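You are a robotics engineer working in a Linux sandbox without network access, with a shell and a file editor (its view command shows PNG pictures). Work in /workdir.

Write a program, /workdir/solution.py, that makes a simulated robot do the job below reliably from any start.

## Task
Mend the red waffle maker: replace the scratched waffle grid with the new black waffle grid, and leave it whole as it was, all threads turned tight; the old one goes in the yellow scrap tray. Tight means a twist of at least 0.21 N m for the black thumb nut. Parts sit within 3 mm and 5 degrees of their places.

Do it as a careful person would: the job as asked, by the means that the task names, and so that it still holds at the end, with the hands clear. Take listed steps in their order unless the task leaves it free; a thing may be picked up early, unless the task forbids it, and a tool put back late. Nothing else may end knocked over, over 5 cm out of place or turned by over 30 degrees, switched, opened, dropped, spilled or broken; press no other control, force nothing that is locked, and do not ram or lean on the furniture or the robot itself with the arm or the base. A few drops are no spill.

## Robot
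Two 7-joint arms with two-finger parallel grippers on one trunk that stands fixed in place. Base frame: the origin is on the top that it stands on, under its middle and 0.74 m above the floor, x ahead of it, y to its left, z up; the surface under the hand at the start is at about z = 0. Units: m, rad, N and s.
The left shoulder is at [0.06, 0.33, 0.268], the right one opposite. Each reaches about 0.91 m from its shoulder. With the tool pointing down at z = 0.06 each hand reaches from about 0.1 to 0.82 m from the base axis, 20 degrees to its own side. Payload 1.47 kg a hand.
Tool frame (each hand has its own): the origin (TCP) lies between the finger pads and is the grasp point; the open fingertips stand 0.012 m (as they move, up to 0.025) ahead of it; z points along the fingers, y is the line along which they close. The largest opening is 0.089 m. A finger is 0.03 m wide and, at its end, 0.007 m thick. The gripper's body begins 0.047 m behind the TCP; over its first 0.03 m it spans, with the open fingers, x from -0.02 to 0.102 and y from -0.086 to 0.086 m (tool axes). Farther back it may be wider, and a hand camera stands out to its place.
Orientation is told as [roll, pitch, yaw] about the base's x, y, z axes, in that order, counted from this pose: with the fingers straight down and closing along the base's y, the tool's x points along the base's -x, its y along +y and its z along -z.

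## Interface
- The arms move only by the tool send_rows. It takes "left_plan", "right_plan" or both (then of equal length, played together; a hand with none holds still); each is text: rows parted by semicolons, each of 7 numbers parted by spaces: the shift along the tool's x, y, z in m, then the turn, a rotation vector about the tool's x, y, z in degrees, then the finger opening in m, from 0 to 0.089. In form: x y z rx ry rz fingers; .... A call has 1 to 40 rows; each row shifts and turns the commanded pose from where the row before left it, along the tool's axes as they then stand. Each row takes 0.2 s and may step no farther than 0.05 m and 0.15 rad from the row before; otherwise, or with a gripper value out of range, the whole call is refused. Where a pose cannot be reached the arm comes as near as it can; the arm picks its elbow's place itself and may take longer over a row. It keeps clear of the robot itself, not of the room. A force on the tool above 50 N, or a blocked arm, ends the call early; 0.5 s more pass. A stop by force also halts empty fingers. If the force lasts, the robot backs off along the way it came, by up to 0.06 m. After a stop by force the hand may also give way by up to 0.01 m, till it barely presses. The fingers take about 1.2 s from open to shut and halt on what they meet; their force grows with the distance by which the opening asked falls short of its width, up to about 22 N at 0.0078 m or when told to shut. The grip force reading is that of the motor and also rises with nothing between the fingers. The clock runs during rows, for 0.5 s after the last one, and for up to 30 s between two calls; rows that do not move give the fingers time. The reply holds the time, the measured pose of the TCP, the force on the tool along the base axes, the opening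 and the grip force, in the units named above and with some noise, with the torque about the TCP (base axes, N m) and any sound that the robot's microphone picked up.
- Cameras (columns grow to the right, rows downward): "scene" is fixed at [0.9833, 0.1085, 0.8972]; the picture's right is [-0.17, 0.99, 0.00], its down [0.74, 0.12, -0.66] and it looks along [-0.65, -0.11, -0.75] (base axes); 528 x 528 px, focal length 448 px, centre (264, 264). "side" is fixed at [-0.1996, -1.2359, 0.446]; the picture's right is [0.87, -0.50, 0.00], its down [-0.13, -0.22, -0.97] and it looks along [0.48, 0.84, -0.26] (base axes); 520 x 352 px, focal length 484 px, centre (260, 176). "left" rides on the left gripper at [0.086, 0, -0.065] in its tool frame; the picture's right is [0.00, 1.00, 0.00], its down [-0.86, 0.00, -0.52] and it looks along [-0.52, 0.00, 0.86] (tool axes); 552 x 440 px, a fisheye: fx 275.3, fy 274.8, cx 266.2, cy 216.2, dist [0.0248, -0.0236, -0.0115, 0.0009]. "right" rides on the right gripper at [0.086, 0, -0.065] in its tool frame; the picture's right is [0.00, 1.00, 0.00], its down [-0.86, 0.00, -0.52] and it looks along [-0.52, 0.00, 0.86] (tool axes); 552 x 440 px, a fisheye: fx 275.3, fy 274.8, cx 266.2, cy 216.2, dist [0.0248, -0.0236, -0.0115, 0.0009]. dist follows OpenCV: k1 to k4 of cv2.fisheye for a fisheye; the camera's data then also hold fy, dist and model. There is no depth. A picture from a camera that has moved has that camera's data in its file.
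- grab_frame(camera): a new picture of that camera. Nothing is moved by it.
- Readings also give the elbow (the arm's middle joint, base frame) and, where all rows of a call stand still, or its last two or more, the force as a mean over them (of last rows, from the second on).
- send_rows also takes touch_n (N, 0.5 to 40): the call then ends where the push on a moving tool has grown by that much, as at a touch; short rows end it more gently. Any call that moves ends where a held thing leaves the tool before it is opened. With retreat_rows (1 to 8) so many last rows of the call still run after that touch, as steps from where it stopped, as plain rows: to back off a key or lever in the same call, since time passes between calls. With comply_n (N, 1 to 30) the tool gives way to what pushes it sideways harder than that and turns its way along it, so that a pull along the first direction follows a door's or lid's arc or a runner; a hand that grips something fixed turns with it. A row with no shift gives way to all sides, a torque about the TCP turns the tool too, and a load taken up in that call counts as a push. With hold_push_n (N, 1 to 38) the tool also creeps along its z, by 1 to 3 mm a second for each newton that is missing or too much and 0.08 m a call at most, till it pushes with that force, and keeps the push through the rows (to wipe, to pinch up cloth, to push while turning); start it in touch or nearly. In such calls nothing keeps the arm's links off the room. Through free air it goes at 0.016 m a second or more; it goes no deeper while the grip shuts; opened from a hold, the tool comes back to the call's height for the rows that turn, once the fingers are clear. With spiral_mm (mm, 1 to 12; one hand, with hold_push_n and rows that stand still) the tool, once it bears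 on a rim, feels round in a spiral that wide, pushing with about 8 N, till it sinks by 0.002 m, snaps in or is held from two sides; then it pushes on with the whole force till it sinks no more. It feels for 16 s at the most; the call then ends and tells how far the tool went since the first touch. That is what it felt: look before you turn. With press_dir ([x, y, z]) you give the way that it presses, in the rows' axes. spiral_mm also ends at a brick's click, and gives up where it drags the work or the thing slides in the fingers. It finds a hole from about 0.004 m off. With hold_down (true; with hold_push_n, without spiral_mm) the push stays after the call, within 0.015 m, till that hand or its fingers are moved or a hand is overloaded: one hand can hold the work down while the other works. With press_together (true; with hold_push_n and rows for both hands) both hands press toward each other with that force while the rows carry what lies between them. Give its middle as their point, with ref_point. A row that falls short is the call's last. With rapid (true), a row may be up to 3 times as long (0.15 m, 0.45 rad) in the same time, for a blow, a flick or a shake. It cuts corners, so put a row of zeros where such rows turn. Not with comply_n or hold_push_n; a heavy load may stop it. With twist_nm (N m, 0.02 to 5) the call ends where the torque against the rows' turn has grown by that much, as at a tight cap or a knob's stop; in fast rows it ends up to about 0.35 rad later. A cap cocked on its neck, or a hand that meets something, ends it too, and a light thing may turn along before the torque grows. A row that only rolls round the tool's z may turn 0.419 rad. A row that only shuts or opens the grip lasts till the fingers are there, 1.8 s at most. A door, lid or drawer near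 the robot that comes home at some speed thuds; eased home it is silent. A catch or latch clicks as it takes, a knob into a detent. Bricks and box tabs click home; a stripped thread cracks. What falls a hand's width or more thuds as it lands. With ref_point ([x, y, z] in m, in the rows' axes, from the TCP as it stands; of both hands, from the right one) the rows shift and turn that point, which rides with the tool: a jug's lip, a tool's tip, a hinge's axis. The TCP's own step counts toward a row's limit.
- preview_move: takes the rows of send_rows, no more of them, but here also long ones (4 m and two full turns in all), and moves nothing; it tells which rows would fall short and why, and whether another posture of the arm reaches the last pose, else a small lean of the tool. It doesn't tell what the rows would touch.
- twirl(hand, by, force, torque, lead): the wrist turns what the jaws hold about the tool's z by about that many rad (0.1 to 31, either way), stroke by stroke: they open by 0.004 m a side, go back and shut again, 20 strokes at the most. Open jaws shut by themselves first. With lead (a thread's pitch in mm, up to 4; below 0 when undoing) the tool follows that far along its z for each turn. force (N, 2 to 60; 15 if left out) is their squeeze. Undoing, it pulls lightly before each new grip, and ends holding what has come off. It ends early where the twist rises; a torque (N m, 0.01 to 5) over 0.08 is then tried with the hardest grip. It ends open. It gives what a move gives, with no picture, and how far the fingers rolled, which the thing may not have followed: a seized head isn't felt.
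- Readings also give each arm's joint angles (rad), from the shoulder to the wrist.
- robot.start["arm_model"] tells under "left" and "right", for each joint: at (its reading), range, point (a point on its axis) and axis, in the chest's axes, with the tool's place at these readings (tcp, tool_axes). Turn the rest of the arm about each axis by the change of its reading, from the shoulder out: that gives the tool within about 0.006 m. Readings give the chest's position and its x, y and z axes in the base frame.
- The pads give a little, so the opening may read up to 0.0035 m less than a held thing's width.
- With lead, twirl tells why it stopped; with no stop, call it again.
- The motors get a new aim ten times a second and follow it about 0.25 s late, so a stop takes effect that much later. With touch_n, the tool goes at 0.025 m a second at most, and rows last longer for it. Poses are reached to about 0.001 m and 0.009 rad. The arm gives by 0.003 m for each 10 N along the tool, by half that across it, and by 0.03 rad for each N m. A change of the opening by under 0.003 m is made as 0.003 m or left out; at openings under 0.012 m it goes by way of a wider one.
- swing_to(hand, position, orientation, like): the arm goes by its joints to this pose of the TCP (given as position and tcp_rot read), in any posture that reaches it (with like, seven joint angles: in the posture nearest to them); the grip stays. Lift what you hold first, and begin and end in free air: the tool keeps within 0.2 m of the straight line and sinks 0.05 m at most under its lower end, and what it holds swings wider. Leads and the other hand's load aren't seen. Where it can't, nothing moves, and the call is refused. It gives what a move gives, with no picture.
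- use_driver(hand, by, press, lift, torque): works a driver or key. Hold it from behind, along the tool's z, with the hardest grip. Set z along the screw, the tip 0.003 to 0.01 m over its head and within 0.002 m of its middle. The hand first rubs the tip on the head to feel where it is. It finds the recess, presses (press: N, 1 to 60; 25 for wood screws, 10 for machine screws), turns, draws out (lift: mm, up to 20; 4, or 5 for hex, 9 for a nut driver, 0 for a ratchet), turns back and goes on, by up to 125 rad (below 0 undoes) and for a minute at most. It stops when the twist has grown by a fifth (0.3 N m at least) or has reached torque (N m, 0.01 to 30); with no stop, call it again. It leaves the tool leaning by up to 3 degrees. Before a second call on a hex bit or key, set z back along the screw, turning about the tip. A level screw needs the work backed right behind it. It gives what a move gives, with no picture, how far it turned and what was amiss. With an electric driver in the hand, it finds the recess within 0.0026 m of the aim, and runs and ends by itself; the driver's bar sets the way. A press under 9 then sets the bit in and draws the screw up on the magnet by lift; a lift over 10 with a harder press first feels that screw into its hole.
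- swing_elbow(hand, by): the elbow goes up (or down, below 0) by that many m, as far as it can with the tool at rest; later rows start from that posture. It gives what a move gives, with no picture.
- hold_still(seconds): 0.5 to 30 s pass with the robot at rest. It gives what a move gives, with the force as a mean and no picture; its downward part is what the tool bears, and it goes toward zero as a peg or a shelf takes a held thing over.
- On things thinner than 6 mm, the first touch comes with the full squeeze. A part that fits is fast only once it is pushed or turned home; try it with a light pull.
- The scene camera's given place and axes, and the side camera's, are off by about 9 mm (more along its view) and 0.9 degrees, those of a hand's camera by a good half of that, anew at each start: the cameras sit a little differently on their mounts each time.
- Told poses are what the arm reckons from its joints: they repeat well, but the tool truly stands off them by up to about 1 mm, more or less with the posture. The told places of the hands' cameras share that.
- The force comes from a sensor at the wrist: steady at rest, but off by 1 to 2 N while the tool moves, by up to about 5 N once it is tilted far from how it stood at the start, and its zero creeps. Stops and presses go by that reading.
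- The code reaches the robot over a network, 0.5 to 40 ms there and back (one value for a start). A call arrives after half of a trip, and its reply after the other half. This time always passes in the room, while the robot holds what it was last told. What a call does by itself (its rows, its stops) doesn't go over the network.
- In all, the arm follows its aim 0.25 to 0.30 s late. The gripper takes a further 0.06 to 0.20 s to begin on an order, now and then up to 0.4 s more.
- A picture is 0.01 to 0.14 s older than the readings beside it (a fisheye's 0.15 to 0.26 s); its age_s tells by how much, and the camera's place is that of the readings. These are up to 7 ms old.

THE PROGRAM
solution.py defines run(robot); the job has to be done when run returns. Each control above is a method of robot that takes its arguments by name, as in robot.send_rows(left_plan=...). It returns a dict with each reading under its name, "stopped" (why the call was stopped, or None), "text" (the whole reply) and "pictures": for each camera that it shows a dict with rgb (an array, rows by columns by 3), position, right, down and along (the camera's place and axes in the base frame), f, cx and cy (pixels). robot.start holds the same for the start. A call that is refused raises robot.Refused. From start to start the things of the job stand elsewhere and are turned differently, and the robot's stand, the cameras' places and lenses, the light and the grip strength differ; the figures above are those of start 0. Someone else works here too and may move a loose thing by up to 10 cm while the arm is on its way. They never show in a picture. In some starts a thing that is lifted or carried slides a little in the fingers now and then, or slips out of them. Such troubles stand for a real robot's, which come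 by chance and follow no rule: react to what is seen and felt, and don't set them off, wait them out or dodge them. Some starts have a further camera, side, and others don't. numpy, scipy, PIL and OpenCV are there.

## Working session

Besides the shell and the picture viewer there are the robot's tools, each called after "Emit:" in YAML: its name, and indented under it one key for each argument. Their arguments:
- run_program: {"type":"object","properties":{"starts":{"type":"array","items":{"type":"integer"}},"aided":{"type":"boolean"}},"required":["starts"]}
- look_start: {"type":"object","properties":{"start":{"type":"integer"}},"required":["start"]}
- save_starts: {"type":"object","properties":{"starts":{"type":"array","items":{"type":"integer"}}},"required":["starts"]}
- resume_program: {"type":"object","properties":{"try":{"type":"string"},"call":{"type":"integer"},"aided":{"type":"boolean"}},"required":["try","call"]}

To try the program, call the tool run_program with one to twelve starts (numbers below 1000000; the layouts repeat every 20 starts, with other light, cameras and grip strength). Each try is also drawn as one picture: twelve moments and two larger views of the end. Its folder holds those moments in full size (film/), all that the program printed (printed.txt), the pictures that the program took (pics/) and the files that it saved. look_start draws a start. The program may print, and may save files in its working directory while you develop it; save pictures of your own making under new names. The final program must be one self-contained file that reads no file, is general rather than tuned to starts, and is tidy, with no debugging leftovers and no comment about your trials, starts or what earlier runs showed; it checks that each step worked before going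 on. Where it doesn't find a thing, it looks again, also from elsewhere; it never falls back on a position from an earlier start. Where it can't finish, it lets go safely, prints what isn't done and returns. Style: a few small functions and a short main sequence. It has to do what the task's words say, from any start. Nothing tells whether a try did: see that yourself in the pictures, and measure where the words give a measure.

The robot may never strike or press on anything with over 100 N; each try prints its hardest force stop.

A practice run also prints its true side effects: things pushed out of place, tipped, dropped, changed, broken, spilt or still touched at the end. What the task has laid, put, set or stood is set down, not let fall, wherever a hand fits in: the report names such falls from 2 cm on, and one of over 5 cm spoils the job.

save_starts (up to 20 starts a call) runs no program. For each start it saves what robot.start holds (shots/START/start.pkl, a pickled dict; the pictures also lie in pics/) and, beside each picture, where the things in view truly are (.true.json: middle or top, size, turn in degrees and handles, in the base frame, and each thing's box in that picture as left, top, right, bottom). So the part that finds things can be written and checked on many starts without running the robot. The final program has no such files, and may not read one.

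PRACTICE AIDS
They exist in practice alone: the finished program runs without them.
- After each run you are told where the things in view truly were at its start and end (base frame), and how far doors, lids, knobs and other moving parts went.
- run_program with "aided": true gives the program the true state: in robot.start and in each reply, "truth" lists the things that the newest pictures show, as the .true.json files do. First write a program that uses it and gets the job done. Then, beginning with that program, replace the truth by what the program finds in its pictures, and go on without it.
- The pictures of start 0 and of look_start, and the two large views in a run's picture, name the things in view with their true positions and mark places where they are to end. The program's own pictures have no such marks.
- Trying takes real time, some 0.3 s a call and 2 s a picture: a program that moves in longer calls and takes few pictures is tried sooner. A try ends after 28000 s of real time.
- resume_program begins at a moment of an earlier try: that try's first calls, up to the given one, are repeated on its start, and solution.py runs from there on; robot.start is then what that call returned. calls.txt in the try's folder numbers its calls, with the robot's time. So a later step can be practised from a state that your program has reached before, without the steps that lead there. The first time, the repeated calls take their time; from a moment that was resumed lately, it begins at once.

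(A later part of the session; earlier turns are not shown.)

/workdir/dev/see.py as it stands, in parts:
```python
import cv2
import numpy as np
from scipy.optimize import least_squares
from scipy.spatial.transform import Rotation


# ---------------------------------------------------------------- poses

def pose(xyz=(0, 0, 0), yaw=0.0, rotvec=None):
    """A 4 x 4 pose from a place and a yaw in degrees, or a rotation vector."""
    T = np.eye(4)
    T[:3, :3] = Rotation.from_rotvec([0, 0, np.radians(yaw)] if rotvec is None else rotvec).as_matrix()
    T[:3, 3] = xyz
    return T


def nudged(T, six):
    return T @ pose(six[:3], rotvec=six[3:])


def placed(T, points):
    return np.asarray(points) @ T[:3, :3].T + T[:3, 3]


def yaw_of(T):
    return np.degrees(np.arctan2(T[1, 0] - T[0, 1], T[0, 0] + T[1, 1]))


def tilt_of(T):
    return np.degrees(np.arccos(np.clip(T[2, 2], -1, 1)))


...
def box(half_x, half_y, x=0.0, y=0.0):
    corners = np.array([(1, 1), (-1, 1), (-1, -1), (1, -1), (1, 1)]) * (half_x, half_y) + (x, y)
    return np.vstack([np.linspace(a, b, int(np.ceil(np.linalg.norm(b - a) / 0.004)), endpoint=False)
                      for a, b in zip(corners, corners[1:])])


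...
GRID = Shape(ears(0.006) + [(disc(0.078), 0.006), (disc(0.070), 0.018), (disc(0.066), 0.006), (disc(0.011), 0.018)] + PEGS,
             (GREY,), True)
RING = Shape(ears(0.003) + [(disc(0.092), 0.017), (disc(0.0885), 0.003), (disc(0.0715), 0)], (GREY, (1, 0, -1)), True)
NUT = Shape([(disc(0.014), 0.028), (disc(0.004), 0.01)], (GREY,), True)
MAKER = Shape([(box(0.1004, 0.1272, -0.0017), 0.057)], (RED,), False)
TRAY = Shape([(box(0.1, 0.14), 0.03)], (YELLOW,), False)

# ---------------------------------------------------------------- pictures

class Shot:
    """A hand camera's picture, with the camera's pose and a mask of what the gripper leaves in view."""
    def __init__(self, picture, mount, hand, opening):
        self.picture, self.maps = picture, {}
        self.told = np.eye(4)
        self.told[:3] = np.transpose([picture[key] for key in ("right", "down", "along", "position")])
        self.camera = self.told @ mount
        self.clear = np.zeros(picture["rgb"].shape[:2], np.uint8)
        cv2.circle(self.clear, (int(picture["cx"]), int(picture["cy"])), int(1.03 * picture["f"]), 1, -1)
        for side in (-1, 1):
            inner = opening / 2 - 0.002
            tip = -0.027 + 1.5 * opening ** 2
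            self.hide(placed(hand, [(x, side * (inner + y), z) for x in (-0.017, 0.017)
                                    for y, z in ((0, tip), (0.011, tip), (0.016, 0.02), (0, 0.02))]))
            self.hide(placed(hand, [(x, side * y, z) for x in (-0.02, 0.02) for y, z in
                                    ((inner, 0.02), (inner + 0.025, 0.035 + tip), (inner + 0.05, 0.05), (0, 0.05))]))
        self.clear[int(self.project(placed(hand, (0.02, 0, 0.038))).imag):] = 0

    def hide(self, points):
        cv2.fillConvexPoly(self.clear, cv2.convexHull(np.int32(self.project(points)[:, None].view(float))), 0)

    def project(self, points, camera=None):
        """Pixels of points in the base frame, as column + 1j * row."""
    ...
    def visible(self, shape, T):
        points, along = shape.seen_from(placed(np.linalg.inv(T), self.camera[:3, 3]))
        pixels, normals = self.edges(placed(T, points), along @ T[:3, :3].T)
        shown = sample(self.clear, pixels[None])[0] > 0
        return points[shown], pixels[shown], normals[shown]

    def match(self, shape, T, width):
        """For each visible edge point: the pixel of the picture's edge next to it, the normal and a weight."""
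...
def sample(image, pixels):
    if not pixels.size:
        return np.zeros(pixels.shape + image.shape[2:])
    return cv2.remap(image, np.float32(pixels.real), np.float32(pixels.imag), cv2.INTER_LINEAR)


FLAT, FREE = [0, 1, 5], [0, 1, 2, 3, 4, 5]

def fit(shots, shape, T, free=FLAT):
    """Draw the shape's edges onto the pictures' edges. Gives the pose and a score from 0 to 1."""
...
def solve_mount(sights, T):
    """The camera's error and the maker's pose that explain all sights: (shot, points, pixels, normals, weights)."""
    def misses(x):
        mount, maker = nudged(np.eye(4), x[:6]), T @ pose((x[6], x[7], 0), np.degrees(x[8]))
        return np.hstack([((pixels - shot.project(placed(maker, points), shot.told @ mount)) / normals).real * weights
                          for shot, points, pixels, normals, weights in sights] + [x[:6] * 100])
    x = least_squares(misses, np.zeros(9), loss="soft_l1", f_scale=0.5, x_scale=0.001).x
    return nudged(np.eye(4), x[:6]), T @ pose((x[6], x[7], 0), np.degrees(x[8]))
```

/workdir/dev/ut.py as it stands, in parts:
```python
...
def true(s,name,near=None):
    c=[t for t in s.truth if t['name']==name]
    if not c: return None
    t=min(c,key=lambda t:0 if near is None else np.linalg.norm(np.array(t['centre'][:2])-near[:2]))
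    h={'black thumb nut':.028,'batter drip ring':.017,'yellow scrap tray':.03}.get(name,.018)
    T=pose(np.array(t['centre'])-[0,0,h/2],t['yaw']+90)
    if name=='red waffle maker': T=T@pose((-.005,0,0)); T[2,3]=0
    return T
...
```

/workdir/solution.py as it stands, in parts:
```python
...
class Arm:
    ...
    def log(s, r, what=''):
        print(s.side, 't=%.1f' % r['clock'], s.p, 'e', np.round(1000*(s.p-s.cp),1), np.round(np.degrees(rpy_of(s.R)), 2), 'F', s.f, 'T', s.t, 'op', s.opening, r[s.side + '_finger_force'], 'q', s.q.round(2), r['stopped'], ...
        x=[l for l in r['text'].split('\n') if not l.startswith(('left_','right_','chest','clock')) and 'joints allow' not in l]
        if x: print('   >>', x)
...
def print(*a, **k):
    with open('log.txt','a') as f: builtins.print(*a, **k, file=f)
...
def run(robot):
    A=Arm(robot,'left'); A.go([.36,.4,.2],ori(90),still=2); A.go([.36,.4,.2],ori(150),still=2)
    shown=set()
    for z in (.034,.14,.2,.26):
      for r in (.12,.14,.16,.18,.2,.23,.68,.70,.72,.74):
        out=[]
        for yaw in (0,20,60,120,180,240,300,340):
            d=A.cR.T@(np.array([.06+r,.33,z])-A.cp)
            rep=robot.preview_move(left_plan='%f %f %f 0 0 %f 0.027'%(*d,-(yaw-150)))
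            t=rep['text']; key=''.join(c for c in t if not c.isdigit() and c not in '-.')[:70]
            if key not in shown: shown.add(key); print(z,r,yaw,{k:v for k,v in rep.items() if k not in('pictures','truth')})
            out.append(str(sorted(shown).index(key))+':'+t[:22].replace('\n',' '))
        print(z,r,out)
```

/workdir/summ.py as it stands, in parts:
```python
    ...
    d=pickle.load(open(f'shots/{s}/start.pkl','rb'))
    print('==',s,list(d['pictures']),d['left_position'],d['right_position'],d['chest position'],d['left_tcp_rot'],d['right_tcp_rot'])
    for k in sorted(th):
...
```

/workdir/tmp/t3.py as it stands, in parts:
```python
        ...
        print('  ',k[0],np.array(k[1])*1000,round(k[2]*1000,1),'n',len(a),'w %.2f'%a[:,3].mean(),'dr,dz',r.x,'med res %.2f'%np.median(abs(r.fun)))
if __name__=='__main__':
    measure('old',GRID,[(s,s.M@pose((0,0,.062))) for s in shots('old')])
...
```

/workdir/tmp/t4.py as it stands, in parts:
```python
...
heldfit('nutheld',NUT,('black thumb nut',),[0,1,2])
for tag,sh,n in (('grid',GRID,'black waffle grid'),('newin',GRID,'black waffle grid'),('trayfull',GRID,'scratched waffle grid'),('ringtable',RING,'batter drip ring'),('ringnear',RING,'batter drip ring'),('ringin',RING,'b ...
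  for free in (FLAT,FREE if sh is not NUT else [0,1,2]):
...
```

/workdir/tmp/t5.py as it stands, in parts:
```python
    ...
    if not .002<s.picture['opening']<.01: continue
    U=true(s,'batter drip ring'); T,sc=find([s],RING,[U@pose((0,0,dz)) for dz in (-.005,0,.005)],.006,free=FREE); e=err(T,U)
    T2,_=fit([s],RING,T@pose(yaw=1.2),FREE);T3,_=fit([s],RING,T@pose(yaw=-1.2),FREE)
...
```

View /workdir/tmp/m.png

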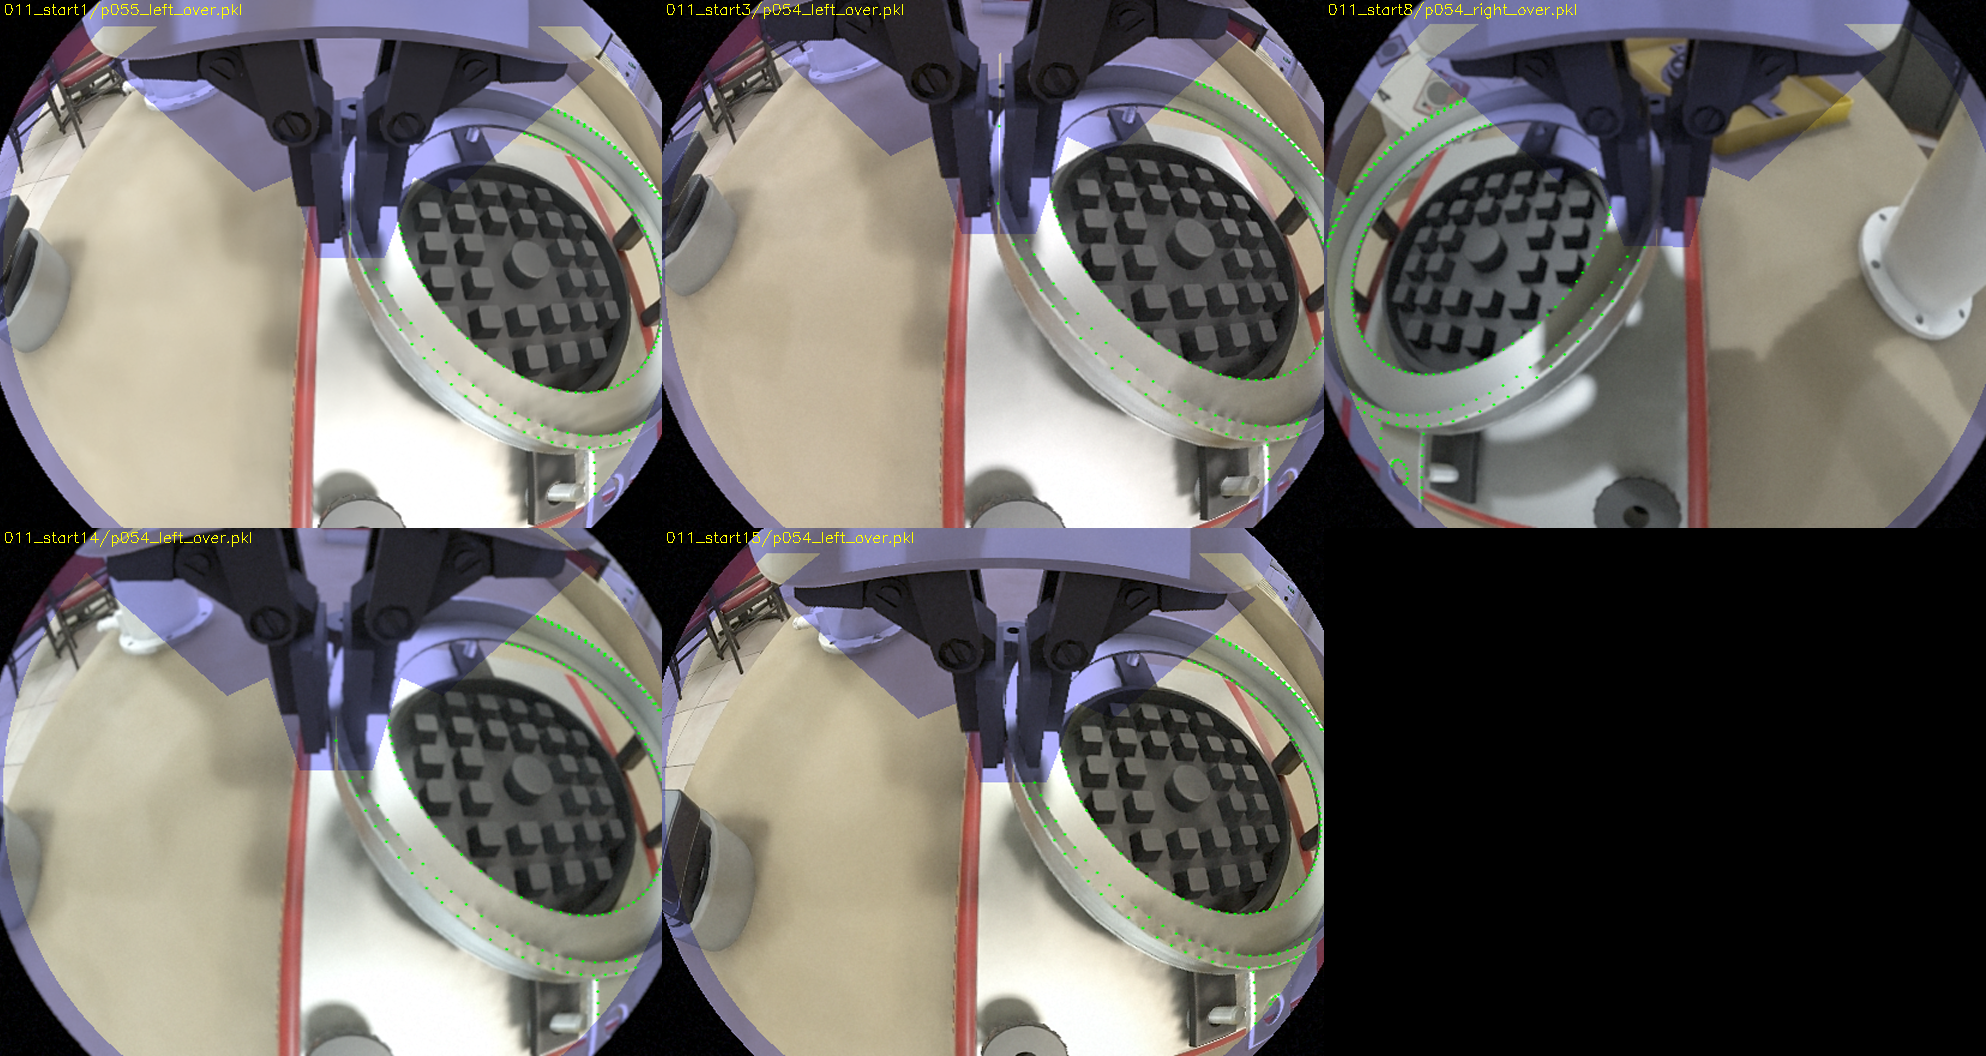

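```bash
cd /workdir && python - <<'E'
s=open('dev/see.py').read()
s='''"""Mend the waffle maker: nuts and drip ring off, old grid into the scrap tray, new grid in, ring and nuts back on.

Parts are found by fitting the edges of their shapes to the hand cameras' pictures. A part's pose is that of the
middle of its underside, with the ears along y. A hand's pose is that of its TCP, with z pointing back from the fingers.
"""
from dataclasses import dataclass

'''+s
s=s.replace("import numpy as np\n","import numpy as np\nfrom numpy.linalg import inv, norm\n").replace("np.linalg.norm","norm").replace("np.linalg.inv","inv")
s=s.replace('''

# ---------------------------------------------------------------- poses
''','''

class Setback(Exception):
    """A step did not work; another attempt may."""


# ---------------------------------------------------------------- poses
''')
s=s.replace('''def placed(T, points):''','''def six_of(T):
    return np.r_[T[:3, 3], Rotation.from_matrix(T[:3, :3]).as_rotvec()]


def moved_to(T, xyz):
    return pose(xyz - T[:3, 3]) @ T


def raised(T, height):
    return pose((0, 0, height)) @ T


def apart(T, U):
    return norm(T[:3, 3] - U[:3, 3])


def wrapped(angle, period=360):
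    return (angle + period / 2) % period - period / 2


def placed(T, points):''')
s=s.replace('''        self.clear = np.zeros(picture["rgb"].shape[:2], np.uint8)
        cv2.circle(self.clear, (int(picture["cx"]), int(picture["cy"])), int(1.03 * picture["f"]), 1, -1)
        for side in (-1, 1):
            inner = opening / 2 - 0.002
            tip = -0.027 + 1.5 * opening ** 2
            self.hide(placed(hand, [(x, side * (inner + y), z) for x in (-0.017, 0.017)
                                    for y, z in ((0, tip), (0.011, tip), (0.016, 0.02), (0, 0.02))]))
            self.hide(placed(hand, [(x, side * y, z) for x in (-0.02, 0.02) for y, z in
                                    ((inner, 0.02), (inner + 0.025, 0.035 + tip), (inner + 0.05, 0.05), (0, 0.05))]))
''','''        rows, columns = picture["rgb"].shape[:2]
        self.clear = cv2.circle(np.zeros((rows, columns), np.uint8), (columns // 2, rows // 2), int(0.53 * columns), 1, -1)
        inner, tip = opening / 2 - 0.002, 1.5 * opening ** 2 - 0.027
        finger = (inner, tip), (inner + 0.011, tip), (inner + 0.018, 0.03), (inner, 0.03)
        linkage = (inner, 0.025), (inner + 0.02, 0.025), (inner + 0.05, 0.04), (inner + 0.05, 0.05), (0, 0.05)
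        for side in (-1, 1):
            for corners in (finger, linkage):
                self.hide(placed(hand, [(x, side * y, z) for x in (-0.017, 0.017) for y, z in corners]))
''')
s=s.replace("FLAT, FREE = [0, 1, 5], [0, 1, 2, 3, 4, 5]","FLAT, LEVEL, FREE = [0, 1, 5], [0, 1, 2, 5], [0, 1, 2, 3, 4, 5]")
s=s.replace("""    return nudged(np.eye(4), x[:6]), T @ pose((x[6], x[7], 0), np.degrees(x[8]))
""","""    return nudged(np.eye(4), x[:6]), T @ pose((x[6], x[7], 0), np.degrees(x[8]))
""")
open('dev/see.py','w').write(s)
E
cat > dev/act.py <<'E'


def calibrated(shots, maker):
    """The camera's error and the maker's pose, from pictures of the whole maker taken from several sides."""
    sights = []
    for shot in shots:
        guesses = [raised(maker @ GRID_SEAT, rise) for rise in np.arange(-0.018, 0.019, 0.006)]
        grid, score = find([shot], GRID, guesses, 0.03, free=FREE)
        points, pixels, normals = shot.visible(GRID, grid)
        sights.append((shot, placed(GRID_SEAT, points), pixels, normals, score ** 2))
    mount, maker = solve_mount(sights, maker)
    for width in (3, 2, 1.5, 1.5):
        sights = []
        for shot in shots:
            shot.camera = shot.told @ mount
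            for shape, seat in ((GRID, GRID_SEAT), (NUT, NUT_SEATS[0]), (NUT, NUT_SEATS[1])):
                points, pixels, normals, weights = shot.match(shape, maker @ seat, width)
                uncovered = norm(points[:, :2], axis=1) < 0.064
                sights.append((shot, placed(seat, points), pixels, normals, np.sqrt(weights) * uncovered))
        mount, maker = solve_mount(sights, maker)
    return mount, maker


def bare_table(shots, lattice):
    """Which points of a lattice on the table show nothing but the table's own colour, in light or in shadow."""
    bare = np.zeros(lattice.shape[:2], bool)
    for shot in shots:
        pixels = shot.project(lattice)
        shown = sample(shot.clear, pixels) > 0
        colour = np.log(sample(cv2.GaussianBlur(np.float32(shot.picture["rgb"]), (0, 0), 1.5), pixels) + 1)
        colour -= np.median(colour[shown], axis=0)
        bare |= shown & (np.ptp(colour, axis=2) < 0.13) & (colour.mean(2) > -0.6)
    return cv2.medianBlur(np.uint8(bare), 3)


# ---------------------------------------------------------------- arms

WIDE = 0.089
TO_ROW = np.array([-1, 1, -1, *np.degrees([-1, 1, -1])])


class Arm:
    def __init__(self, robot, side):
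        self.robot, self.side, self.sign = robot, side, 1 if side == "left" else -1
        self.shoulder = np.add(robot.start["chest position"], robot.start["arm_model"][side]["point"][0])
        self.read(robot.start)
        self.aim, self.fingers, self.mount, self.load = self.pose, WIDE, np.eye(4), None

    def read(self, reply):
        turn = Rotation.from_euler("xyz", reply[self.side + "_tcp_rot"]).as_rotvec()
        self.pose = pose(reply[self.side + "_position"], rotvec=turn)
        self.opening = reply[self.side + "_opening"]
        self.last_joint = np.degrees(reply[self.side + "_joint angles"][6])
        return reply.get("stopped") or ""

    def use(self, control, **arguments):
        """Call a control that moves the hand by itself. Gives the reason for its stop, if any."""
        stopped = self.read(getattr(self.robot, control)(hand=self.side, **arguments))
        self.aim = self.pose
        return stopped

    def follow(self, poses, **options):
        """Send one row for each pose. Gives the reason for a stop, if any."""
        for first in range(0, len(poses), 40):
            batch = poses[first:first + 40]
            rows = [(*TO_ROW * six_of(inv(T) @ U), self.fingers) for T, U in zip([self.aim] + batch, batch)]
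            plan = "; ".join(" ".join(f"{number:.6f}" for number in row) for row in rows)
            stopped = self.read(self.robot.send_rows(**{self.side + "_plan": plan}, **options))
            astray = stopped or apart(self.pose, batch[-1]) > 0.0018
            self.aim = self.pose if astray else nudged(batch[-1], 0.3 * six_of(inv(batch[-1]) @ self.pose))
            if stopped:
                break
        return stopped

    def reach(self, T):
        """The place of a pose from the shoulder, seen from above, as x + 1j * y."""
        return complex(*(T[:3, 3] - self.shoulder)[:2])

    def wrist(self, T):
        """About where the last joint stands at this pose, in degrees."""
        return wrapped(self.sign * (yaw_of(T) - np.angle(self.reach(T), deg=True)) - 180)

    def path(self, target, step):
        """Poses on the straight way to the target, turning the way round that the wrist allows."""
        turn = wrapped(yaw_of(target) - yaw_of(self.aim))
        if abs(turn) > 20 or apart(target, self.aim) > 0.15:
            swing = np.angle(self.reach(target) / self.reach(self.aim), deg=True)
            turn += 360 * round((self.sign * (self.wrist(target) - self.last_joint) + swing - turn) / 360)
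        start, end = (six_of(T @ pose(yaw=-yaw_of(T))) for T in (self.aim, target))
        count = 1 + int(max(apart(self.aim, target) / step, (np.radians(abs(turn)) + norm((end - start)[3:])) / 0.13))
        return [nudged(np.eye(4), start + (end - start) * share) @ pose(yaw=yaw_of(self.aim) + turn * share)
                for share in np.arange(1, count + 1) / count]

    def go(self, target, step=0.04):
        """Move through free air."""
        for _ in range(3):
            stopped = self.follow(self.path(target, step) + [target])
            if "blocked" in stopped and self.load is None:
                self.use("swing_elbow", by=0.2)
            elif stopped or apart(self.pose, target) < 0.0025:
                break
        if stopped or apart(self.pose, target) > 0.01:
            raise Setback(stopped or f"the {self.side} hand does not get there")

    def feel(self, target, force):
        """Move slowly until a touch. Gives how far short of the target the hand is."""
        self.follow(self.path(target, 0.003), touch_n=force)
        return apart(self.pose, target)

    def grip(self, opening):
        self.fingers = opening
        self.follow([self.aim] * 4)

    def holds(self, part):
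        return abs(self.opening - part.kind.width) < 0.003

    def look(self):
        self.follow([self.aim])
        picture = self.robot.grab_frame(camera=self.side)["pictures"][self.side]
        return Shot(picture, self.mount, self.pose, self.opening)


# ---------------------------------------------------------------- the parts and their places

@dataclass
class Kind:
    shape: Shape
    sure: float                 # the least score of a true find
    free: list                  # the ways in which its pose can vary
    levels: tuple = (0,)        # heights at which it may lie
    turns: tuple = (0, 180)     # turns that leave it as it is
    grips: tuple = ()           # hand poses in its frame, the best first
    width: float = 0            # between the shut fingers
    gap: float = 0              # the opening on the way to it
    touch: float = 0            # the push at which it has been set down
    slides: tuple = ()          # the ways in which a slide in the fingers can be seen


@dataclass(eq=False)
class Part:
    name: str
    kind: Kind
    pose: np.ndarray = None
    lost: bool = True
    in_hand: np.ndarray = None


LEVELS = (0, 0.018, 0.062, 0.074, 0.084)
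GRID_KIND = Kind(GRID, 0.5, FREE, LEVELS, grips=[pose((0, 0, 0.0342), yaw) for yaw in (0, 180, 90, 270)],
                 width=0.022, gap=0.027, touch=5, slides=FREE)
RING_KIND = Kind(RING, 0.5, FREE, LEVELS, grips=[pose(yaw=around + half) @ pose((-0.0903, 0, 0.0295), yaw)
                                                for around in (0, 45, -45) for half in (0, 180) for yaw in (90, -90)],
                 width=0.005, gap=0.014, touch=4, slides=[0, 1, 2, 3, 4])
NUT_KIND = Kind(NUT, 0.6, [0, 1, 2], (0, 0.057, 0.071, 0.08), range(0, 360, 30),
                [pose((0, 0, 0.0415), yaw) for yaw in (90, 270, 0, 180)], width=0.028, gap=0.045, touch=3, slides=[2])
MAKER_KIND, TRAY_KIND = Kind(MAKER, 0.42, FLAT), Kind(TRAY, 0.55, FLAT)

GRID_SEAT, RING_SEAT, TRAY_FLOOR = pose((0, 0, 0.062)), pose((0, 0, 0.068)), pose((0, 0, 0.004))
NUT_SEATS = [pose((0, y, 0.071)) for y in (0.11, -0.11)]
NUT_RESTS = [pose((-0.085, y, 0.057)) for y in (0.11, -0.11)]
THREAD_PITCH_MM, THREAD_LENGTH, TORQUE = 1.25, 0.008, 0.28
LID = np.array([(0.111 + 0.375 * up + 0.927 * back, side * max(0.04, np.sqrt(max(0.087 ** 2 - (up - 0.111) ** 2, 0))),
                 0.101 + 0.927 * up - 0.375 * back)
                for up in np.arange(0, 0.25, 0.01) for side in np.linspace(-1, 1, 9) for back in (-0.02, 0.02)])
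HOVER = pose((0, 0, 0.06))


def clearance(points, low, high):
    """How far the nearest of the points lies outside a box."""
    return np.maximum(low - points, points - high).max(1).min()


class Bench:
    """The two arms and what is known of the things on the table."""

    def __init__(self, robot):
        self.robot = robot
        self.left, self.right = self.arms = Arm(robot, "left"), Arm(robot, "right")
        self.arm = self.right
        self.maker, self.tray = Part("waffle maker", MAKER_KIND), Part("scrap tray", TRAY_KIND)
        self.old, self.new = Part("scratched grid", GRID_KIND), Part("new grid", GRID_KIND)
        self.ring = Part("drip ring", RING_KIND)
        self.nuts = [Part("left thumb nut", NUT_KIND), Part("right thumb nut", NUT_KIND)]
        self.parts = [self.maker, self.tray, self.old, self.new, self.ring, *self.nuts]

    # ------------------------------------------------------------ getting about

    def lane(self, arm, y, z, yaw):
        """A hand pose on the line in front of the lid, along which the hands are free to move."""
        return pose((self.maker.pose[0, 3], y, z), arm.sign * yaw)

    def travel(self, target, fingers=None, height=0.17, step=0.04):
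        """Take the working hand up, round the open lid and down to the target."""
        arm = self.arm
        (x0, y0, z0), (x1, y1, z1), (x, y, _) = arm.aim[:3, 3], target[:3, 3], self.maker.pose[:3, 3]
        z0, z1 = max(z0, height), max(z1, height)
        by_maker = arm.aim if abs(y0 - y) < abs(y1 - y) else target
        if arm.load:
            x -= max(0, by_maker[0, :3] @ arm.load.in_hand[:3, 3])
        corners = [moved_to(by_maker, (x, y0, z0)), moved_to(by_maker, (x, y1, z1))] if abs(y1 - y0) > 0.13 else []
        if z0 > arm.aim[2, 3] + 0.002:
            arm.go(moved_to(arm.aim, (x0, y0, z0)), step)
        arm.fingers = arm.fingers if fingers is None else fingers
        for stop in corners + [moved_to(target, (x1, y1, z1))]:
            if apart(stop, target) > 0.002:
                arm.go(stop, step)
        arm.go(target, step)

    def withdraw(self):
        self.travel(self.lane(self.arm, 0.58 * self.arm.sign, 0.24, 110), WIDE)

    def work_with(self, arm):
        if arm is not self.arm:
            self.withdraw()
        self.arm = arm

    def nearest_arm(self, T):
        return min(self.arms, key=lambda arm: abs(arm.reach(T)))

    # ------------------------------------------------------------ finding things

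    def find_maker(self):
        """Find the maker roughly, by its grid and its steel plate, from where the hands are and then from elsewhere."""
        for shift in (0, 0.15, -0.3, 0.45):
            for arm in self.arms:
                if shift:
                    arm.go(moved_to(arm.aim, (*arm.aim[:2, 3], 0.38)))
                    arm.go(pose((0.33, arm.sign * np.clip(arm.sign * arm.aim[1, 3] + shift, 0.12, 0.5), 0.38), 30 * arm.sign))
                shot = arm.look()
                guesses = [pose((*arm.pose[:2, 3], z)) for z in (0.05, 0.062, 0.074)]
                grid, score = find([shot], GRID, guesses, 0.3, range(-45, 45, 2), LEVEL)
                if score > 0.45 and fit([shot], MAKER, grid @ inv(GRID_SEAT))[1] > 0.35:
                    self.maker.pose, self.maker.lost = raised(grid, -grid[2, 3]), False
                    return
        raise Setback("the waffle maker is not to be seen")

    def calibrate(self, arm):
        """Work out how the camera sits on this hand."""
        self.work_with(arm)
        for _ in range(3):
            shots = []
            toward = -0.05 * arm.reach(self.maker.pose) if abs(arm.reach(self.maker.pose)) > 0.6 else 0j
            for x, z, yaw in ((0, 0.23, 20), (0, 0.16, 20), (-0.01, 0.17, 90), (-0.02, 0.19, 180), (-0.01, 0.18, 260)):
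                self.travel(self.maker.pose @ pose((x + toward.real, toward.imag, z), arm.sign * yaw), WIDE)
                shots.append(arm.look())
            mount, maker = calibrated(shots, self.maker.pose)
            checks = [fit([shot], GRID, maker @ GRID_SEAT) for shot in shots]
            if all(score > 0.45 and apart(grid, maker @ GRID_SEAT) < 0.002 for grid, score in checks):
                arm.mount, self.maker.pose = mount, maker
                return
            self.search(self.maker)
        raise Setback(f"the pictures of the {arm.side} camera do not agree with each other")

    def survey(self):
        """Find everything before anything is taken apart."""
        self.find_maker()
        for self.arm in self.arms:
            self.withdraw()
        for arm, part in ((self.right, self.tray), (self.left, self.new)):
            self.calibrate(arm)
            for fitted, seat in zip((self.old, self.ring, *self.nuts), (GRID_SEAT, RING_SEAT, *NUT_SEATS)):
                fitted.pose, fitted.lost = self.maker.pose @ seat, False
            part.pose = self.maker.pose @ pose((-0.03, 0.3 * arm.sign, 0))
        self.search(self.new)
        self.search(self.tray)

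    def accept(self, part, T, score):
        """Take a find as the part's pose, unless it is doubtful or is the part's twin."""
        twins = [other for other in self.parts if other.kind is part.kind and other is not part and not other.lost]
        if score < part.kind.sure or any(apart(T, twin.pose) < 0.02 for twin in twins):
            return False
        if part is self.maker:
            T = T @ pose(yaw=180 * (T[0, 0] < 0))
        part.pose, part.lost = T, False
        return True

    def spot(self, part, shots, reach=0.012):
        """Find the part in these pictures, at or near its known pose."""
        guesses = [raised(part.pose, rise) for rise in (0, -0.006, 0.006)]
        turns = (0,) if part.kind is NUT_KIND else range(-6, 7, 2)
        return self.accept(part, *find(shots, part.kind.shape, guesses, reach, turns, part.kind.free))

    def look_past_load(self):
        shot, load = self.arm.look(), self.arm.load
        if load:
            outline = placed(self.arm.pose @ load.in_hand, load.kind.shape.outline[0] * 1.06)
            shot.hide(outline)
        return shot

    def search(self, part):
        """Look for a part from above: round the place where it was last, then from farther and farther along."""
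        kind, (x, y) = part.kind, part.pose[:2, 3]
        turns = (0,) if kind is NUT_KIND else range(-90, 90, 3)
        for shift, yaw in ((0, 60), (0, 170), (0.15, 40), (-0.15, 40), (0.3, 120), (-0.3, 120), (0.6, 60), (-0.6, 60)):
            along = np.clip(y + shift, -0.65, 0.65)
            if not self.arm.load and abs(self.arm.reach(self.lane(self.arm, along, 0, 0))) > 0.6:
                self.work_with(self.nearest_arm(self.lane(self.arm, along, 0, 0)))
            self.travel(self.lane(self.arm, np.clip(along, *np.add(self.arm.shoulder[1], (-0.58, 0.58))), 0.24, yaw),
                        0 if self.arm.load else WIDE)
            shot = self.look_past_load()
            guesses = [pose((x, y + shift * (abs(shift) > 0.2), z)) for z in kind.levels]
            if self.accept(part, *find([shot], kind.shape, guesses, 0.22, turns, kind.free, 8)):
                return
        raise Setback(f"the {part.name} is not to be seen")

    def inspect(self, base):
        """Measure the maker or the tray with the working hand, from straight above."""
        for _ in range(3):
            outward = self.arm.reach(base.pose)
            place = outward / abs(outward) * np.clip(abs(outward), 0.25, 0.67) + complex(*self.arm.shoulder[:2])
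            self.travel(pose((place.real, place.imag, 0.21), self.arm.sign * (20 if base is self.maker else 110)), WIDE)
            if self.spot(base, [self.arm.look()]):
                return
            self.search(base)
        raise Setback(f"the {base.name} can not be measured")

    def close_look(self, part):
        """Measure the part under the hand; a nut is too small to show its height from one side only."""
        shots = [self.arm.look()]
        if part.kind is NUT_KIND:
            here = self.arm.aim
            self.arm.go(here @ pose(yaw=-90 * self.arm.sign * np.sign(self.arm.wrist(here) or 1)))
            shots.append(self.arm.look())
            self.arm.go(here)
        part.lost = not self.spot(part, shots)
        return not part.lost

    def check_load(self):
        """See how the part sits in the fingers."""
        arm, part = self.arm, self.arm.load
        shot = arm.look()
        if not arm.holds(part):
            raise Setback(f"the {part.name} has slipped out")
        kind, known = part.kind, arm.pose @ part.in_hand
        T, score = find([shot], kind.shape, [raised(known, rise) for rise in (0, 0.003, -0.003, -0.006, -0.009)],
                        0.008 * (0 in kind.slides), range(-8, 9, 2) if 5 in kind.slides else (0,), kind.slides)
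        if score < kind.sure:
            raise Setback(f"the {part.name} sits askew in the fingers")
        if kind is not NUT_KIND or apart(T, known) > 0.0025:
            part.in_hand = inv(arm.pose) @ T

    def free_spot(self):
        """A bare place on the table, on the new grid's side of the maker, with room for the ring."""
        side = np.sign(placed(inv(self.maker.pose), self.new.pose[:3, 3])[1])
        x, y = np.meshgrid(np.arange(-0.2, 0.42, 0.005), np.arange(0.1, 0.7, 0.005))
        lattice = placed(self.maker.pose, np.dstack([x, side * y, 0 * x]))
        shots = []
        for along, yaw in ((0.3, 90), (0.3, 270), (0.42, 20), (0.22, 20)):
            view = self.maker.pose @ pose((0.08, side * along, 0.26))
            self.work_with(self.nearest_arm(view))
            self.travel(view @ pose(yaw=self.arm.sign * yaw), WIDE)
            shots.append(self.arm.look())
            room = cv2.distanceTransform(np.pad(bare_table(shots, lattice), 1), cv2.DIST_L2, 5)[1:-1, 1:-1] * 0.005
            merit = 8 * np.minimum(room, 0.15) - np.hypot(x, y) - 9 * ((x > 0.26) | (x < 0.05) | (y < 0.27))
            if len(shots) > 1 and room.flat[merit.argmax()] > 0.125:
                return moved_to(self.maker.pose, lattice.reshape(-1, 3)[merit.argmax()])
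        raise Setback("there is no room on the table")

    # ------------------------------------------------------------ handling things

    def effort(self, arm, hand, part):
        """How awkward it is for the arm to hold the part with this hand pose."""
        others = [placed(other.pose, other.kind.shape.points) for other in self.parts if other is not part and not other.lost]
        points = placed(inv(hand), np.vstack(others + [placed(self.maker.pose, LID)]))
        half = part.kind.gap / 2 + 0.007
        room = min(clearance(points, (-0.11, -0.086, 0.047), (0.03, 0.086, 0.2)) - 0.004,
                   clearance(points, (-0.015, -half, -0.02), (0.015, half, 0.047)))
        return ((abs(arm.reach(hand)) - 0.44) / 0.25) ** 6 + (arm.wrist(hand) / 160) ** 12 + (room < 0) * (5 - 500 * room)

    def choose_grip(self, part, goal):
        """The arm, the grip and the way round of the goal that take the least effort."""
        def total(option):
            arm, rank, end = option
            take, put = part.pose @ part.kind.grips[rank], end @ part.kind.grips[rank]
            return (self.effort(arm, take, part) + 0.5 * self.effort(arm, put, part) + 0.1 * (rank // 2)
                    + 0.0005 * abs(arm.wrist(put) - arm.wrist(take)) + 0.02 * (arm is not self.arm))
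        arm, rank, end = min(((arm, rank, goal @ pose(yaw=turn)) for arm in self.arms
                              for rank in range(len(part.kind.grips)) for turn in part.kind.turns), key=total)
        return arm, part.kind.grips[rank], end

    def reach_for(self, part, goal):
        """Bring open fingers round the part. Gives the goal, turned the way round that suits the grip."""
        for _ in range(4):
            if part.lost:
                self.search(part)
            arm, grip, end = self.choose_grip(part, goal)
            self.work_with(arm)
            self.travel(part.pose @ grip @ HOVER, part.kind.gap)
            if self.close_look(part) and apart(arm.pose, part.pose @ grip @ HOVER) < 0.012:
                hand = (part.pose if tilt_of(part.pose) > 3 else pose(part.pose[:3, 3], yaw_of(part.pose))) @ grip
                arm.go(hand @ pose((0, 0, 0.035)))
                if arm.feel(hand, 3) > 0.004:
                    raise Setback(f"the fingers do not get round the {part.name}")
                part.in_hand = inv(arm.pose) @ hand @ inv(grip)
                return end
        raise Setback(f"the {part.name} can not be measured")

    def on_stud(self, part):
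        return part.kind is NUT_KIND and any(apart(part.pose, self.maker.pose @ seat) < 0.011 for seat in NUT_SEATS)

    def pick_up(self, part, goal):
        """Grip the part, unscrewing it if it is on a stud, and lift it clear. Gives the goal as reach_for does."""
        for _ in range(8):
            end, arm = self.reach_for(part, goal), self.arm
            if not self.on_stud(part) or "come off" in arm.use("twirl", by=-31, force=20, lead=-THREAD_PITCH_MM):
                break
        else:
            raise Setback(f"the {part.name} does not come off")
        arm.grip(0)
        if not arm.holds(part):
            raise Setback(f"the fingers missed the {part.name}")
        arm.load = part
        arm.go(raised(arm.aim, 0.012 if part.kind is NUT_KIND else 0.03), 0.004)
        self.check_load()
        return end

    def carry(self, goal):
        """Hold the part over the goal, just clear of the studs and of all else on the maker."""
        part = self.arm.load
        hand = goal @ inv(part.in_hand)
        small = part.kind is NUT_KIND
        over = raised(hand, (0.095 if small else 0.11) - goal[2, 3])
        self.travel(over, height=over[2, 3], step=0.01 if small else 0.025)
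        self.check_load()

    def lower(self, goal):
        """Lower the part onto the goal until it bears. Gives how far over the goal that was."""
        arm, part = self.arm, self.arm.load
        hand = goal @ inv(part.in_hand)
        arm.go(raised(hand, arm.aim[2, 3] - hand[2, 3]), 0.01)
        return arm.feel(raised(hand, -0.008), part.kind.touch) - 0.008

    def slip_over_studs(self, goal):
        """Lower the part over the studs, feeling round for them where it lands on their ends."""
        arm, part = self.arm, self.arm.load
        slack = 0.002 if part.kind is NUT_KIND else 0.004
        for turn in (0, 0.6, -0.6):
            if self.lower(goal @ pose(yaw=turn)) > slack:
                arm.follow([arm.aim] * 3, hold_push_n=part.kind.touch + 2, spiral_mm=3)
                arm.aim = arm.pose
            self.check_load()
            if apart(arm.pose @ part.in_hand, goal) < 1.5 * slack:
                return
            self.carry(goal)
        raise Setback(f"the {part.name} does not go over the studs")

    def release(self):
        """Open the fingers and go straight up. Tells whether the part is seen where it was left."""
        arm, part = self.arm, self.arm.load
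        part.pose, arm.load = arm.pose @ part.in_hand, None
        if part.kind is NUT_KIND:
            part.pose = moved_to(self.maker.pose, part.pose[:3, 3])
        arm.grip(part.kind.gap)
        arm.go(raised(arm.aim, 0.06), 0.015)
        return self.close_look(part)

    def move_once(self, part, base, place, over_studs):
        def goal():
            return base.pose @ place if base else place

        if base:
            self.work_with(self.choose_grip(part, goal())[0])
            self.inspect(base)
        place = place @ inv(goal()) @ self.pick_up(part, goal())
        self.carry(goal())
        if base:
            T, score = fit([self.look_past_load()], base.kind.shape, base.pose)
            if score < base.kind.sure or apart(T, base.pose) > 0.005:
                self.search(base)
                self.carry(goal())
        if over_studs:
            self.slip_over_studs(goal())
        elif self.lower(goal()) > 0.008:
            raise Setback(f"something is in the way under the {part.name}")
        slack = 0.0025 if over_studs else 0.015
        if not self.release() or apart(part.pose, goal()) > slack or tilt_of(part.pose) > 3:
            raise Setback(f"the {part.name} is not in its place")

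    def recover(self):
        """Get the working hand empty and clear after a setback."""
        arm, part = self.arm, self.arm.load
        if part and arm.holds(part):
            rest = self.maker.pose @ NUT_RESTS[self.nuts.index(part)] if part.kind is NUT_KIND else part.pose
            rest = moved_to(pose(yaw=yaw_of(arm.pose @ part.in_hand)), rest[:3, 3]) if part.kind is NUT_KIND else rest
            try:
                self.carry(rest)
            except Setback:
                pass
            if arm.holds(part):
                self.lower(rest)
                self.release()
        if arm.load:
            part.pose, part.lost, arm.load = arm.pose @ part.in_hand, True, None
        arm.grip(min(arm.opening + 0.006, WIDE))
        arm.go(raised(arm.aim, max(0.17 - arm.aim[2, 3], 0)))

    def persist(self, action, *arguments):
        for attempts_left in range(5, -1, -1):
            try:
                return action(*arguments)
            except Setback:
                self.recover()
                if not attempts_left:
                    raise

    def move(self, part, base, place, over_studs=False):
        """Bring a part to a place on a base, or on the table if there is no base, and see that it is there."""
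        self.persist(self.move_once, part, base, place, over_studs)

    def screw_on_once(self, nut, seat):
        if nut.lost or not self.on_stud(nut):
            self.move_once(nut, self.maker, raised(seat, THREAD_LENGTH), True)
        for _ in range(6):
            self.reach_for(nut, nut.pose)
            if "torque asked" in self.arm.use("twirl", by=31, force=20, lead=THREAD_PITCH_MM, torque=TORQUE):
                self.arm.go(pose(raised(self.arm.aim, 0.06)[:3, 3], yaw_of(self.arm.aim)))
                if self.close_look(nut) and abs(nut.pose[2, 3] - seat[2, 3]) < 0.002:
                    return
                self.move_once(nut, self.maker, NUT_RESTS[self.nuts.index(nut)], False)
                break
        raise Setback(f"the {nut.name} does not come tight on its seat")


def run(robot):
    bench = Bench(robot)
    maker = bench.maker
    steps = [("find the parts", bench.survey)]
    steps += [(f"take off the {nut.name}", bench.move, nut, maker, rest) for nut, rest in zip(bench.nuts, NUT_RESTS)]
    steps += [("take off the drip ring", lambda: bench.move(bench.ring, None, bench.free_spot())),
              ("lay the scratched grid in the scrap tray", bench.move, bench.old, bench.tray, TRAY_FLOOR),
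              ("put in the new grid", bench.move, bench.new, maker, GRID_SEAT, True),
              ("put back the drip ring", bench.move, bench.ring, maker, RING_SEAT, True)]
    steps += [(f"screw the {nut.name} tight", bench.persist, bench.screw_on_once, nut, seat)
              for nut, seat in zip(bench.nuts, NUT_SEATS)]
    steps += [("take the hands clear", bench.withdraw)]
    for done, (_, step, *arguments) in enumerate(steps):
        try:
            step(*arguments)
        except (Setback, robot.Refused) as trouble:
            print(f"Stopped because {trouble}. Not done: {'; '.join(step[0] for step in steps[done:])}.")
            return
    print("The waffle maker is mended.")
E
cat > dev/dbg.py <<'E'


# ---- development logging
import pickle as _pk, traceback as _tb, time as _time, sys as _sys
np.set_printoptions(suppress=True, linewidth=220, precision=4)
_st = dict(n=0, clock=0, calls=0, depth=0)
def _log(*a):
    with open('log.txt', 'a') as f: print('%4d %6.1f' % (_st['calls'], _st['clock']), ' ' * _st['depth'], *a, file=f)
def _fmt(v):
    if isinstance(v, np.ndarray) and v.shape == (4, 4): return '<%.4f %.4f %.4f y%.1f t%.1f>' % (*v[:3, 3], yaw_of(v), tilt_of(v))
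    if isinstance(v, Part): return v.name
    if isinstance(v, Arm): return v.side
    if isinstance(v, (tuple, list)): return '(' + ' '.join(_fmt(x) for x in v) + ')'
    if isinstance(v, (float, np.floating)): return '%.4f' % v
    if isinstance(v, Shot): return 'p%03d' % v.n
    return getattr(v, '__name__', str(v))
class _Robot:
    def __init__(s, r): s.r = r; s.start = r.start; s.Refused = r.Refused
    def __getattr__(s, name):
        def call(**kw):
            _st['calls'] += 1
            r = getattr(s.r, name)(**kw); _st['truth'] = r.get('truth')
            if 'clock' in r:
                _st['clock'] = r['clock']; k = kw.get('hand') or ('left' if 'left_plan' in kw else 'right')
                x = [l for l in r['text'].split('\n') if not l.startswith(('left_', 'right_', 'chest', 'clock', 'stops so')) and 'joints allow' not in l]
                _log('  .', name, k, r[k + '_position'], np.degrees(r[k + '_tcp_rot']).round(1), 'F', r[k + '_ft_force'], 'op', r[k + '_opening'], 'q', np.round(r[k + '_joint angles'], 2),
                     {a: b for a, b in kw.items() if not a.endswith('_plan') and a != 'hand'} or '', '>> %s' % x if x else '')
            return r
        return call
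def _trace(cls, name):
    f = getattr(cls, name)
    def g(self, *a, **k):
        _log(name, _fmt(a)); _st['depth'] += 1
        try: r = f(self, *a, **k)
        except Setback as e:
            if not hasattr(e, 'seen'): e.seen = 1; _log('SETBACK', e)
            raise
        finally: _st['depth'] -= 1
        if r is not None: _log(name, '->', _fmt(r))
        return r
    setattr(cls, name, g)
for _n in [n for n in vars(Bench) if not n.startswith('_') and n not in ('lane', 'effort', 'nearest_arm', 'on_stud', 'travel', 'work_with', 'obstacles')]: _trace(Bench, _n)
_look = Arm.look
def _look2(self):
    s = _look(self); _st['n'] += 1; s.n = _st['n']; fr = _sys._getframe(1)
    tag = fr.f_code.co_name.replace('_', '')
    pc = dict(s.picture); pc.update(tcp=self.pose[:3, 3], R=self.pose[:3, :3] @ np.diag([-1., 1, -1]), opening=self.opening, truth=_st['truth'], mount=self.mount)
    pc['rgb'] = cv2.imencode('.png', pc['rgb'])[1]
    _pk.dump(pc, open('p%03d_%s_%s.pkl' % (s.n, self.side, tag), 'wb'))
    _log('PIC', s.n, tag, _fmt(self.pose))
    for t in _st['truth'] or []:
        if any(w in t['name'] for w in ('nut', 'ring', 'grid')) and norm(np.array(t['centre'][:2]) - self.pose[:2, 3]) < (.06 if 'nut' in t['name'] else .1): _log('   TRUE', t['name'], t['centre'], t['yaw'], t['tilt'])
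    return s
Arm.look = _look2
_find = find
def find(shots, shape, *a, **k):
    t = _time.time(); r = _find(shots, shape, *a, **k)
    _log('find', [n for n, v in globals().items() if v is shape][0], _fmt(shots), _fmt(r), '%.1fs' % (_time.time() - t)); return r
_run = run
def run(robot):
    t = _time.time()
    try: _run(_Robot(robot))
    except Exception: _log('CRASH', _tb.format_exc()); print('CRASH', _tb.format_exc()[-600:])
    _log('END real %.0f s' % (_time.time() - t))
E
cat > dev/mk.sh <<'E'
cd /workdir; cat dev/see.py dev/act.py > dev/main.py; cat dev/main.py dev/dbg.py $1 > solution.py; python -c "import solution"
E
sh dev/mk.sh; df -h /workdir | tail -1; du -sh runs
```

```text
/dev/vda        252G  2.2G   80G   3% /
695M	runs
```

Emit:
run_program:
  starts: [3]
  aided: true

```text
start 3: the program ran to its end; ended at 1338 s after 446 calls; force stops 0; side effects: none; picture: runs/013_start3/film.png
truly, at the start (base frame, m): black waffle grid middle [0.385, 0.291, 0.009], turned -40.0 degrees; batter drip ring middle [0.365, -0.05, 0.077], turned -90.0 degrees; black thumb nut middle [0.365, 0.06, 0.085], turned -90.0 degrees; black thumb nut middle [0.365, -0.16, 0.085], turned -90.0 degrees; scratched waffle grid middle [0.365, -0.05, 0.071], turned -90.0 degrees; scrap top [0.294, -0.347, 0.004], turned -94.0 degrees; red waffle maker lid middle [0.52, -0.05, 0.206], turned to 112.0 degrees (shut 0.0, open 112.0); red waffle maker middle [0.37, -0.05, 0.055], turned -90.0 degrees; yellow scrap tray middle [0.294, -0.347, 0.015], turned -94.0 degrees; waffle maker leaflet middle [0.623, -0.329, 0.133], turned -92.0 degrees
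truly, at the end (base frame, m): black waffle grid middle [0.365, -0.05, 0.071], turned -90.0 degrees; batter drip ring middle [0.364, -0.05, 0.076], turned -90.0 degrees; black thumb nut middle [0.365, 0.06, 0.085], turned -156.0 degrees; black thumb nut middle [0.365, -0.16, 0.085], turned 178.0 degrees; scratched waffle grid middle [0.293, -0.347, 0.013], turned -94.0 degrees; scrap top [0.294, -0.347, 0.004], turned -94.0 degrees; strawberry pan middle [0.295, 0.581, 0.03], turned -90.0 degrees; topping lid middle [0.44, 0.581, 0.013], turned -90.0 degrees; topping lid middle [0.44, 0.673, 0.013], turned -90.0 degrees; yellow scrap tray middle [0.294, -0.347, 0.015], turned -94.0 degrees; waffle maker leaflet middle [0.623, -0.329, 0.133], turned -92.0 degrees; topping cooler leaflet middle [0.634, 0.89, 0.133], turned -90.0 degrees
truly, parts that move: red waffle maker lid turns from 0 (shut) to 112 (open) degrees: 112 at the start, 112 to 112 on the way, 112 at the end
The waffle maker is mended.
```

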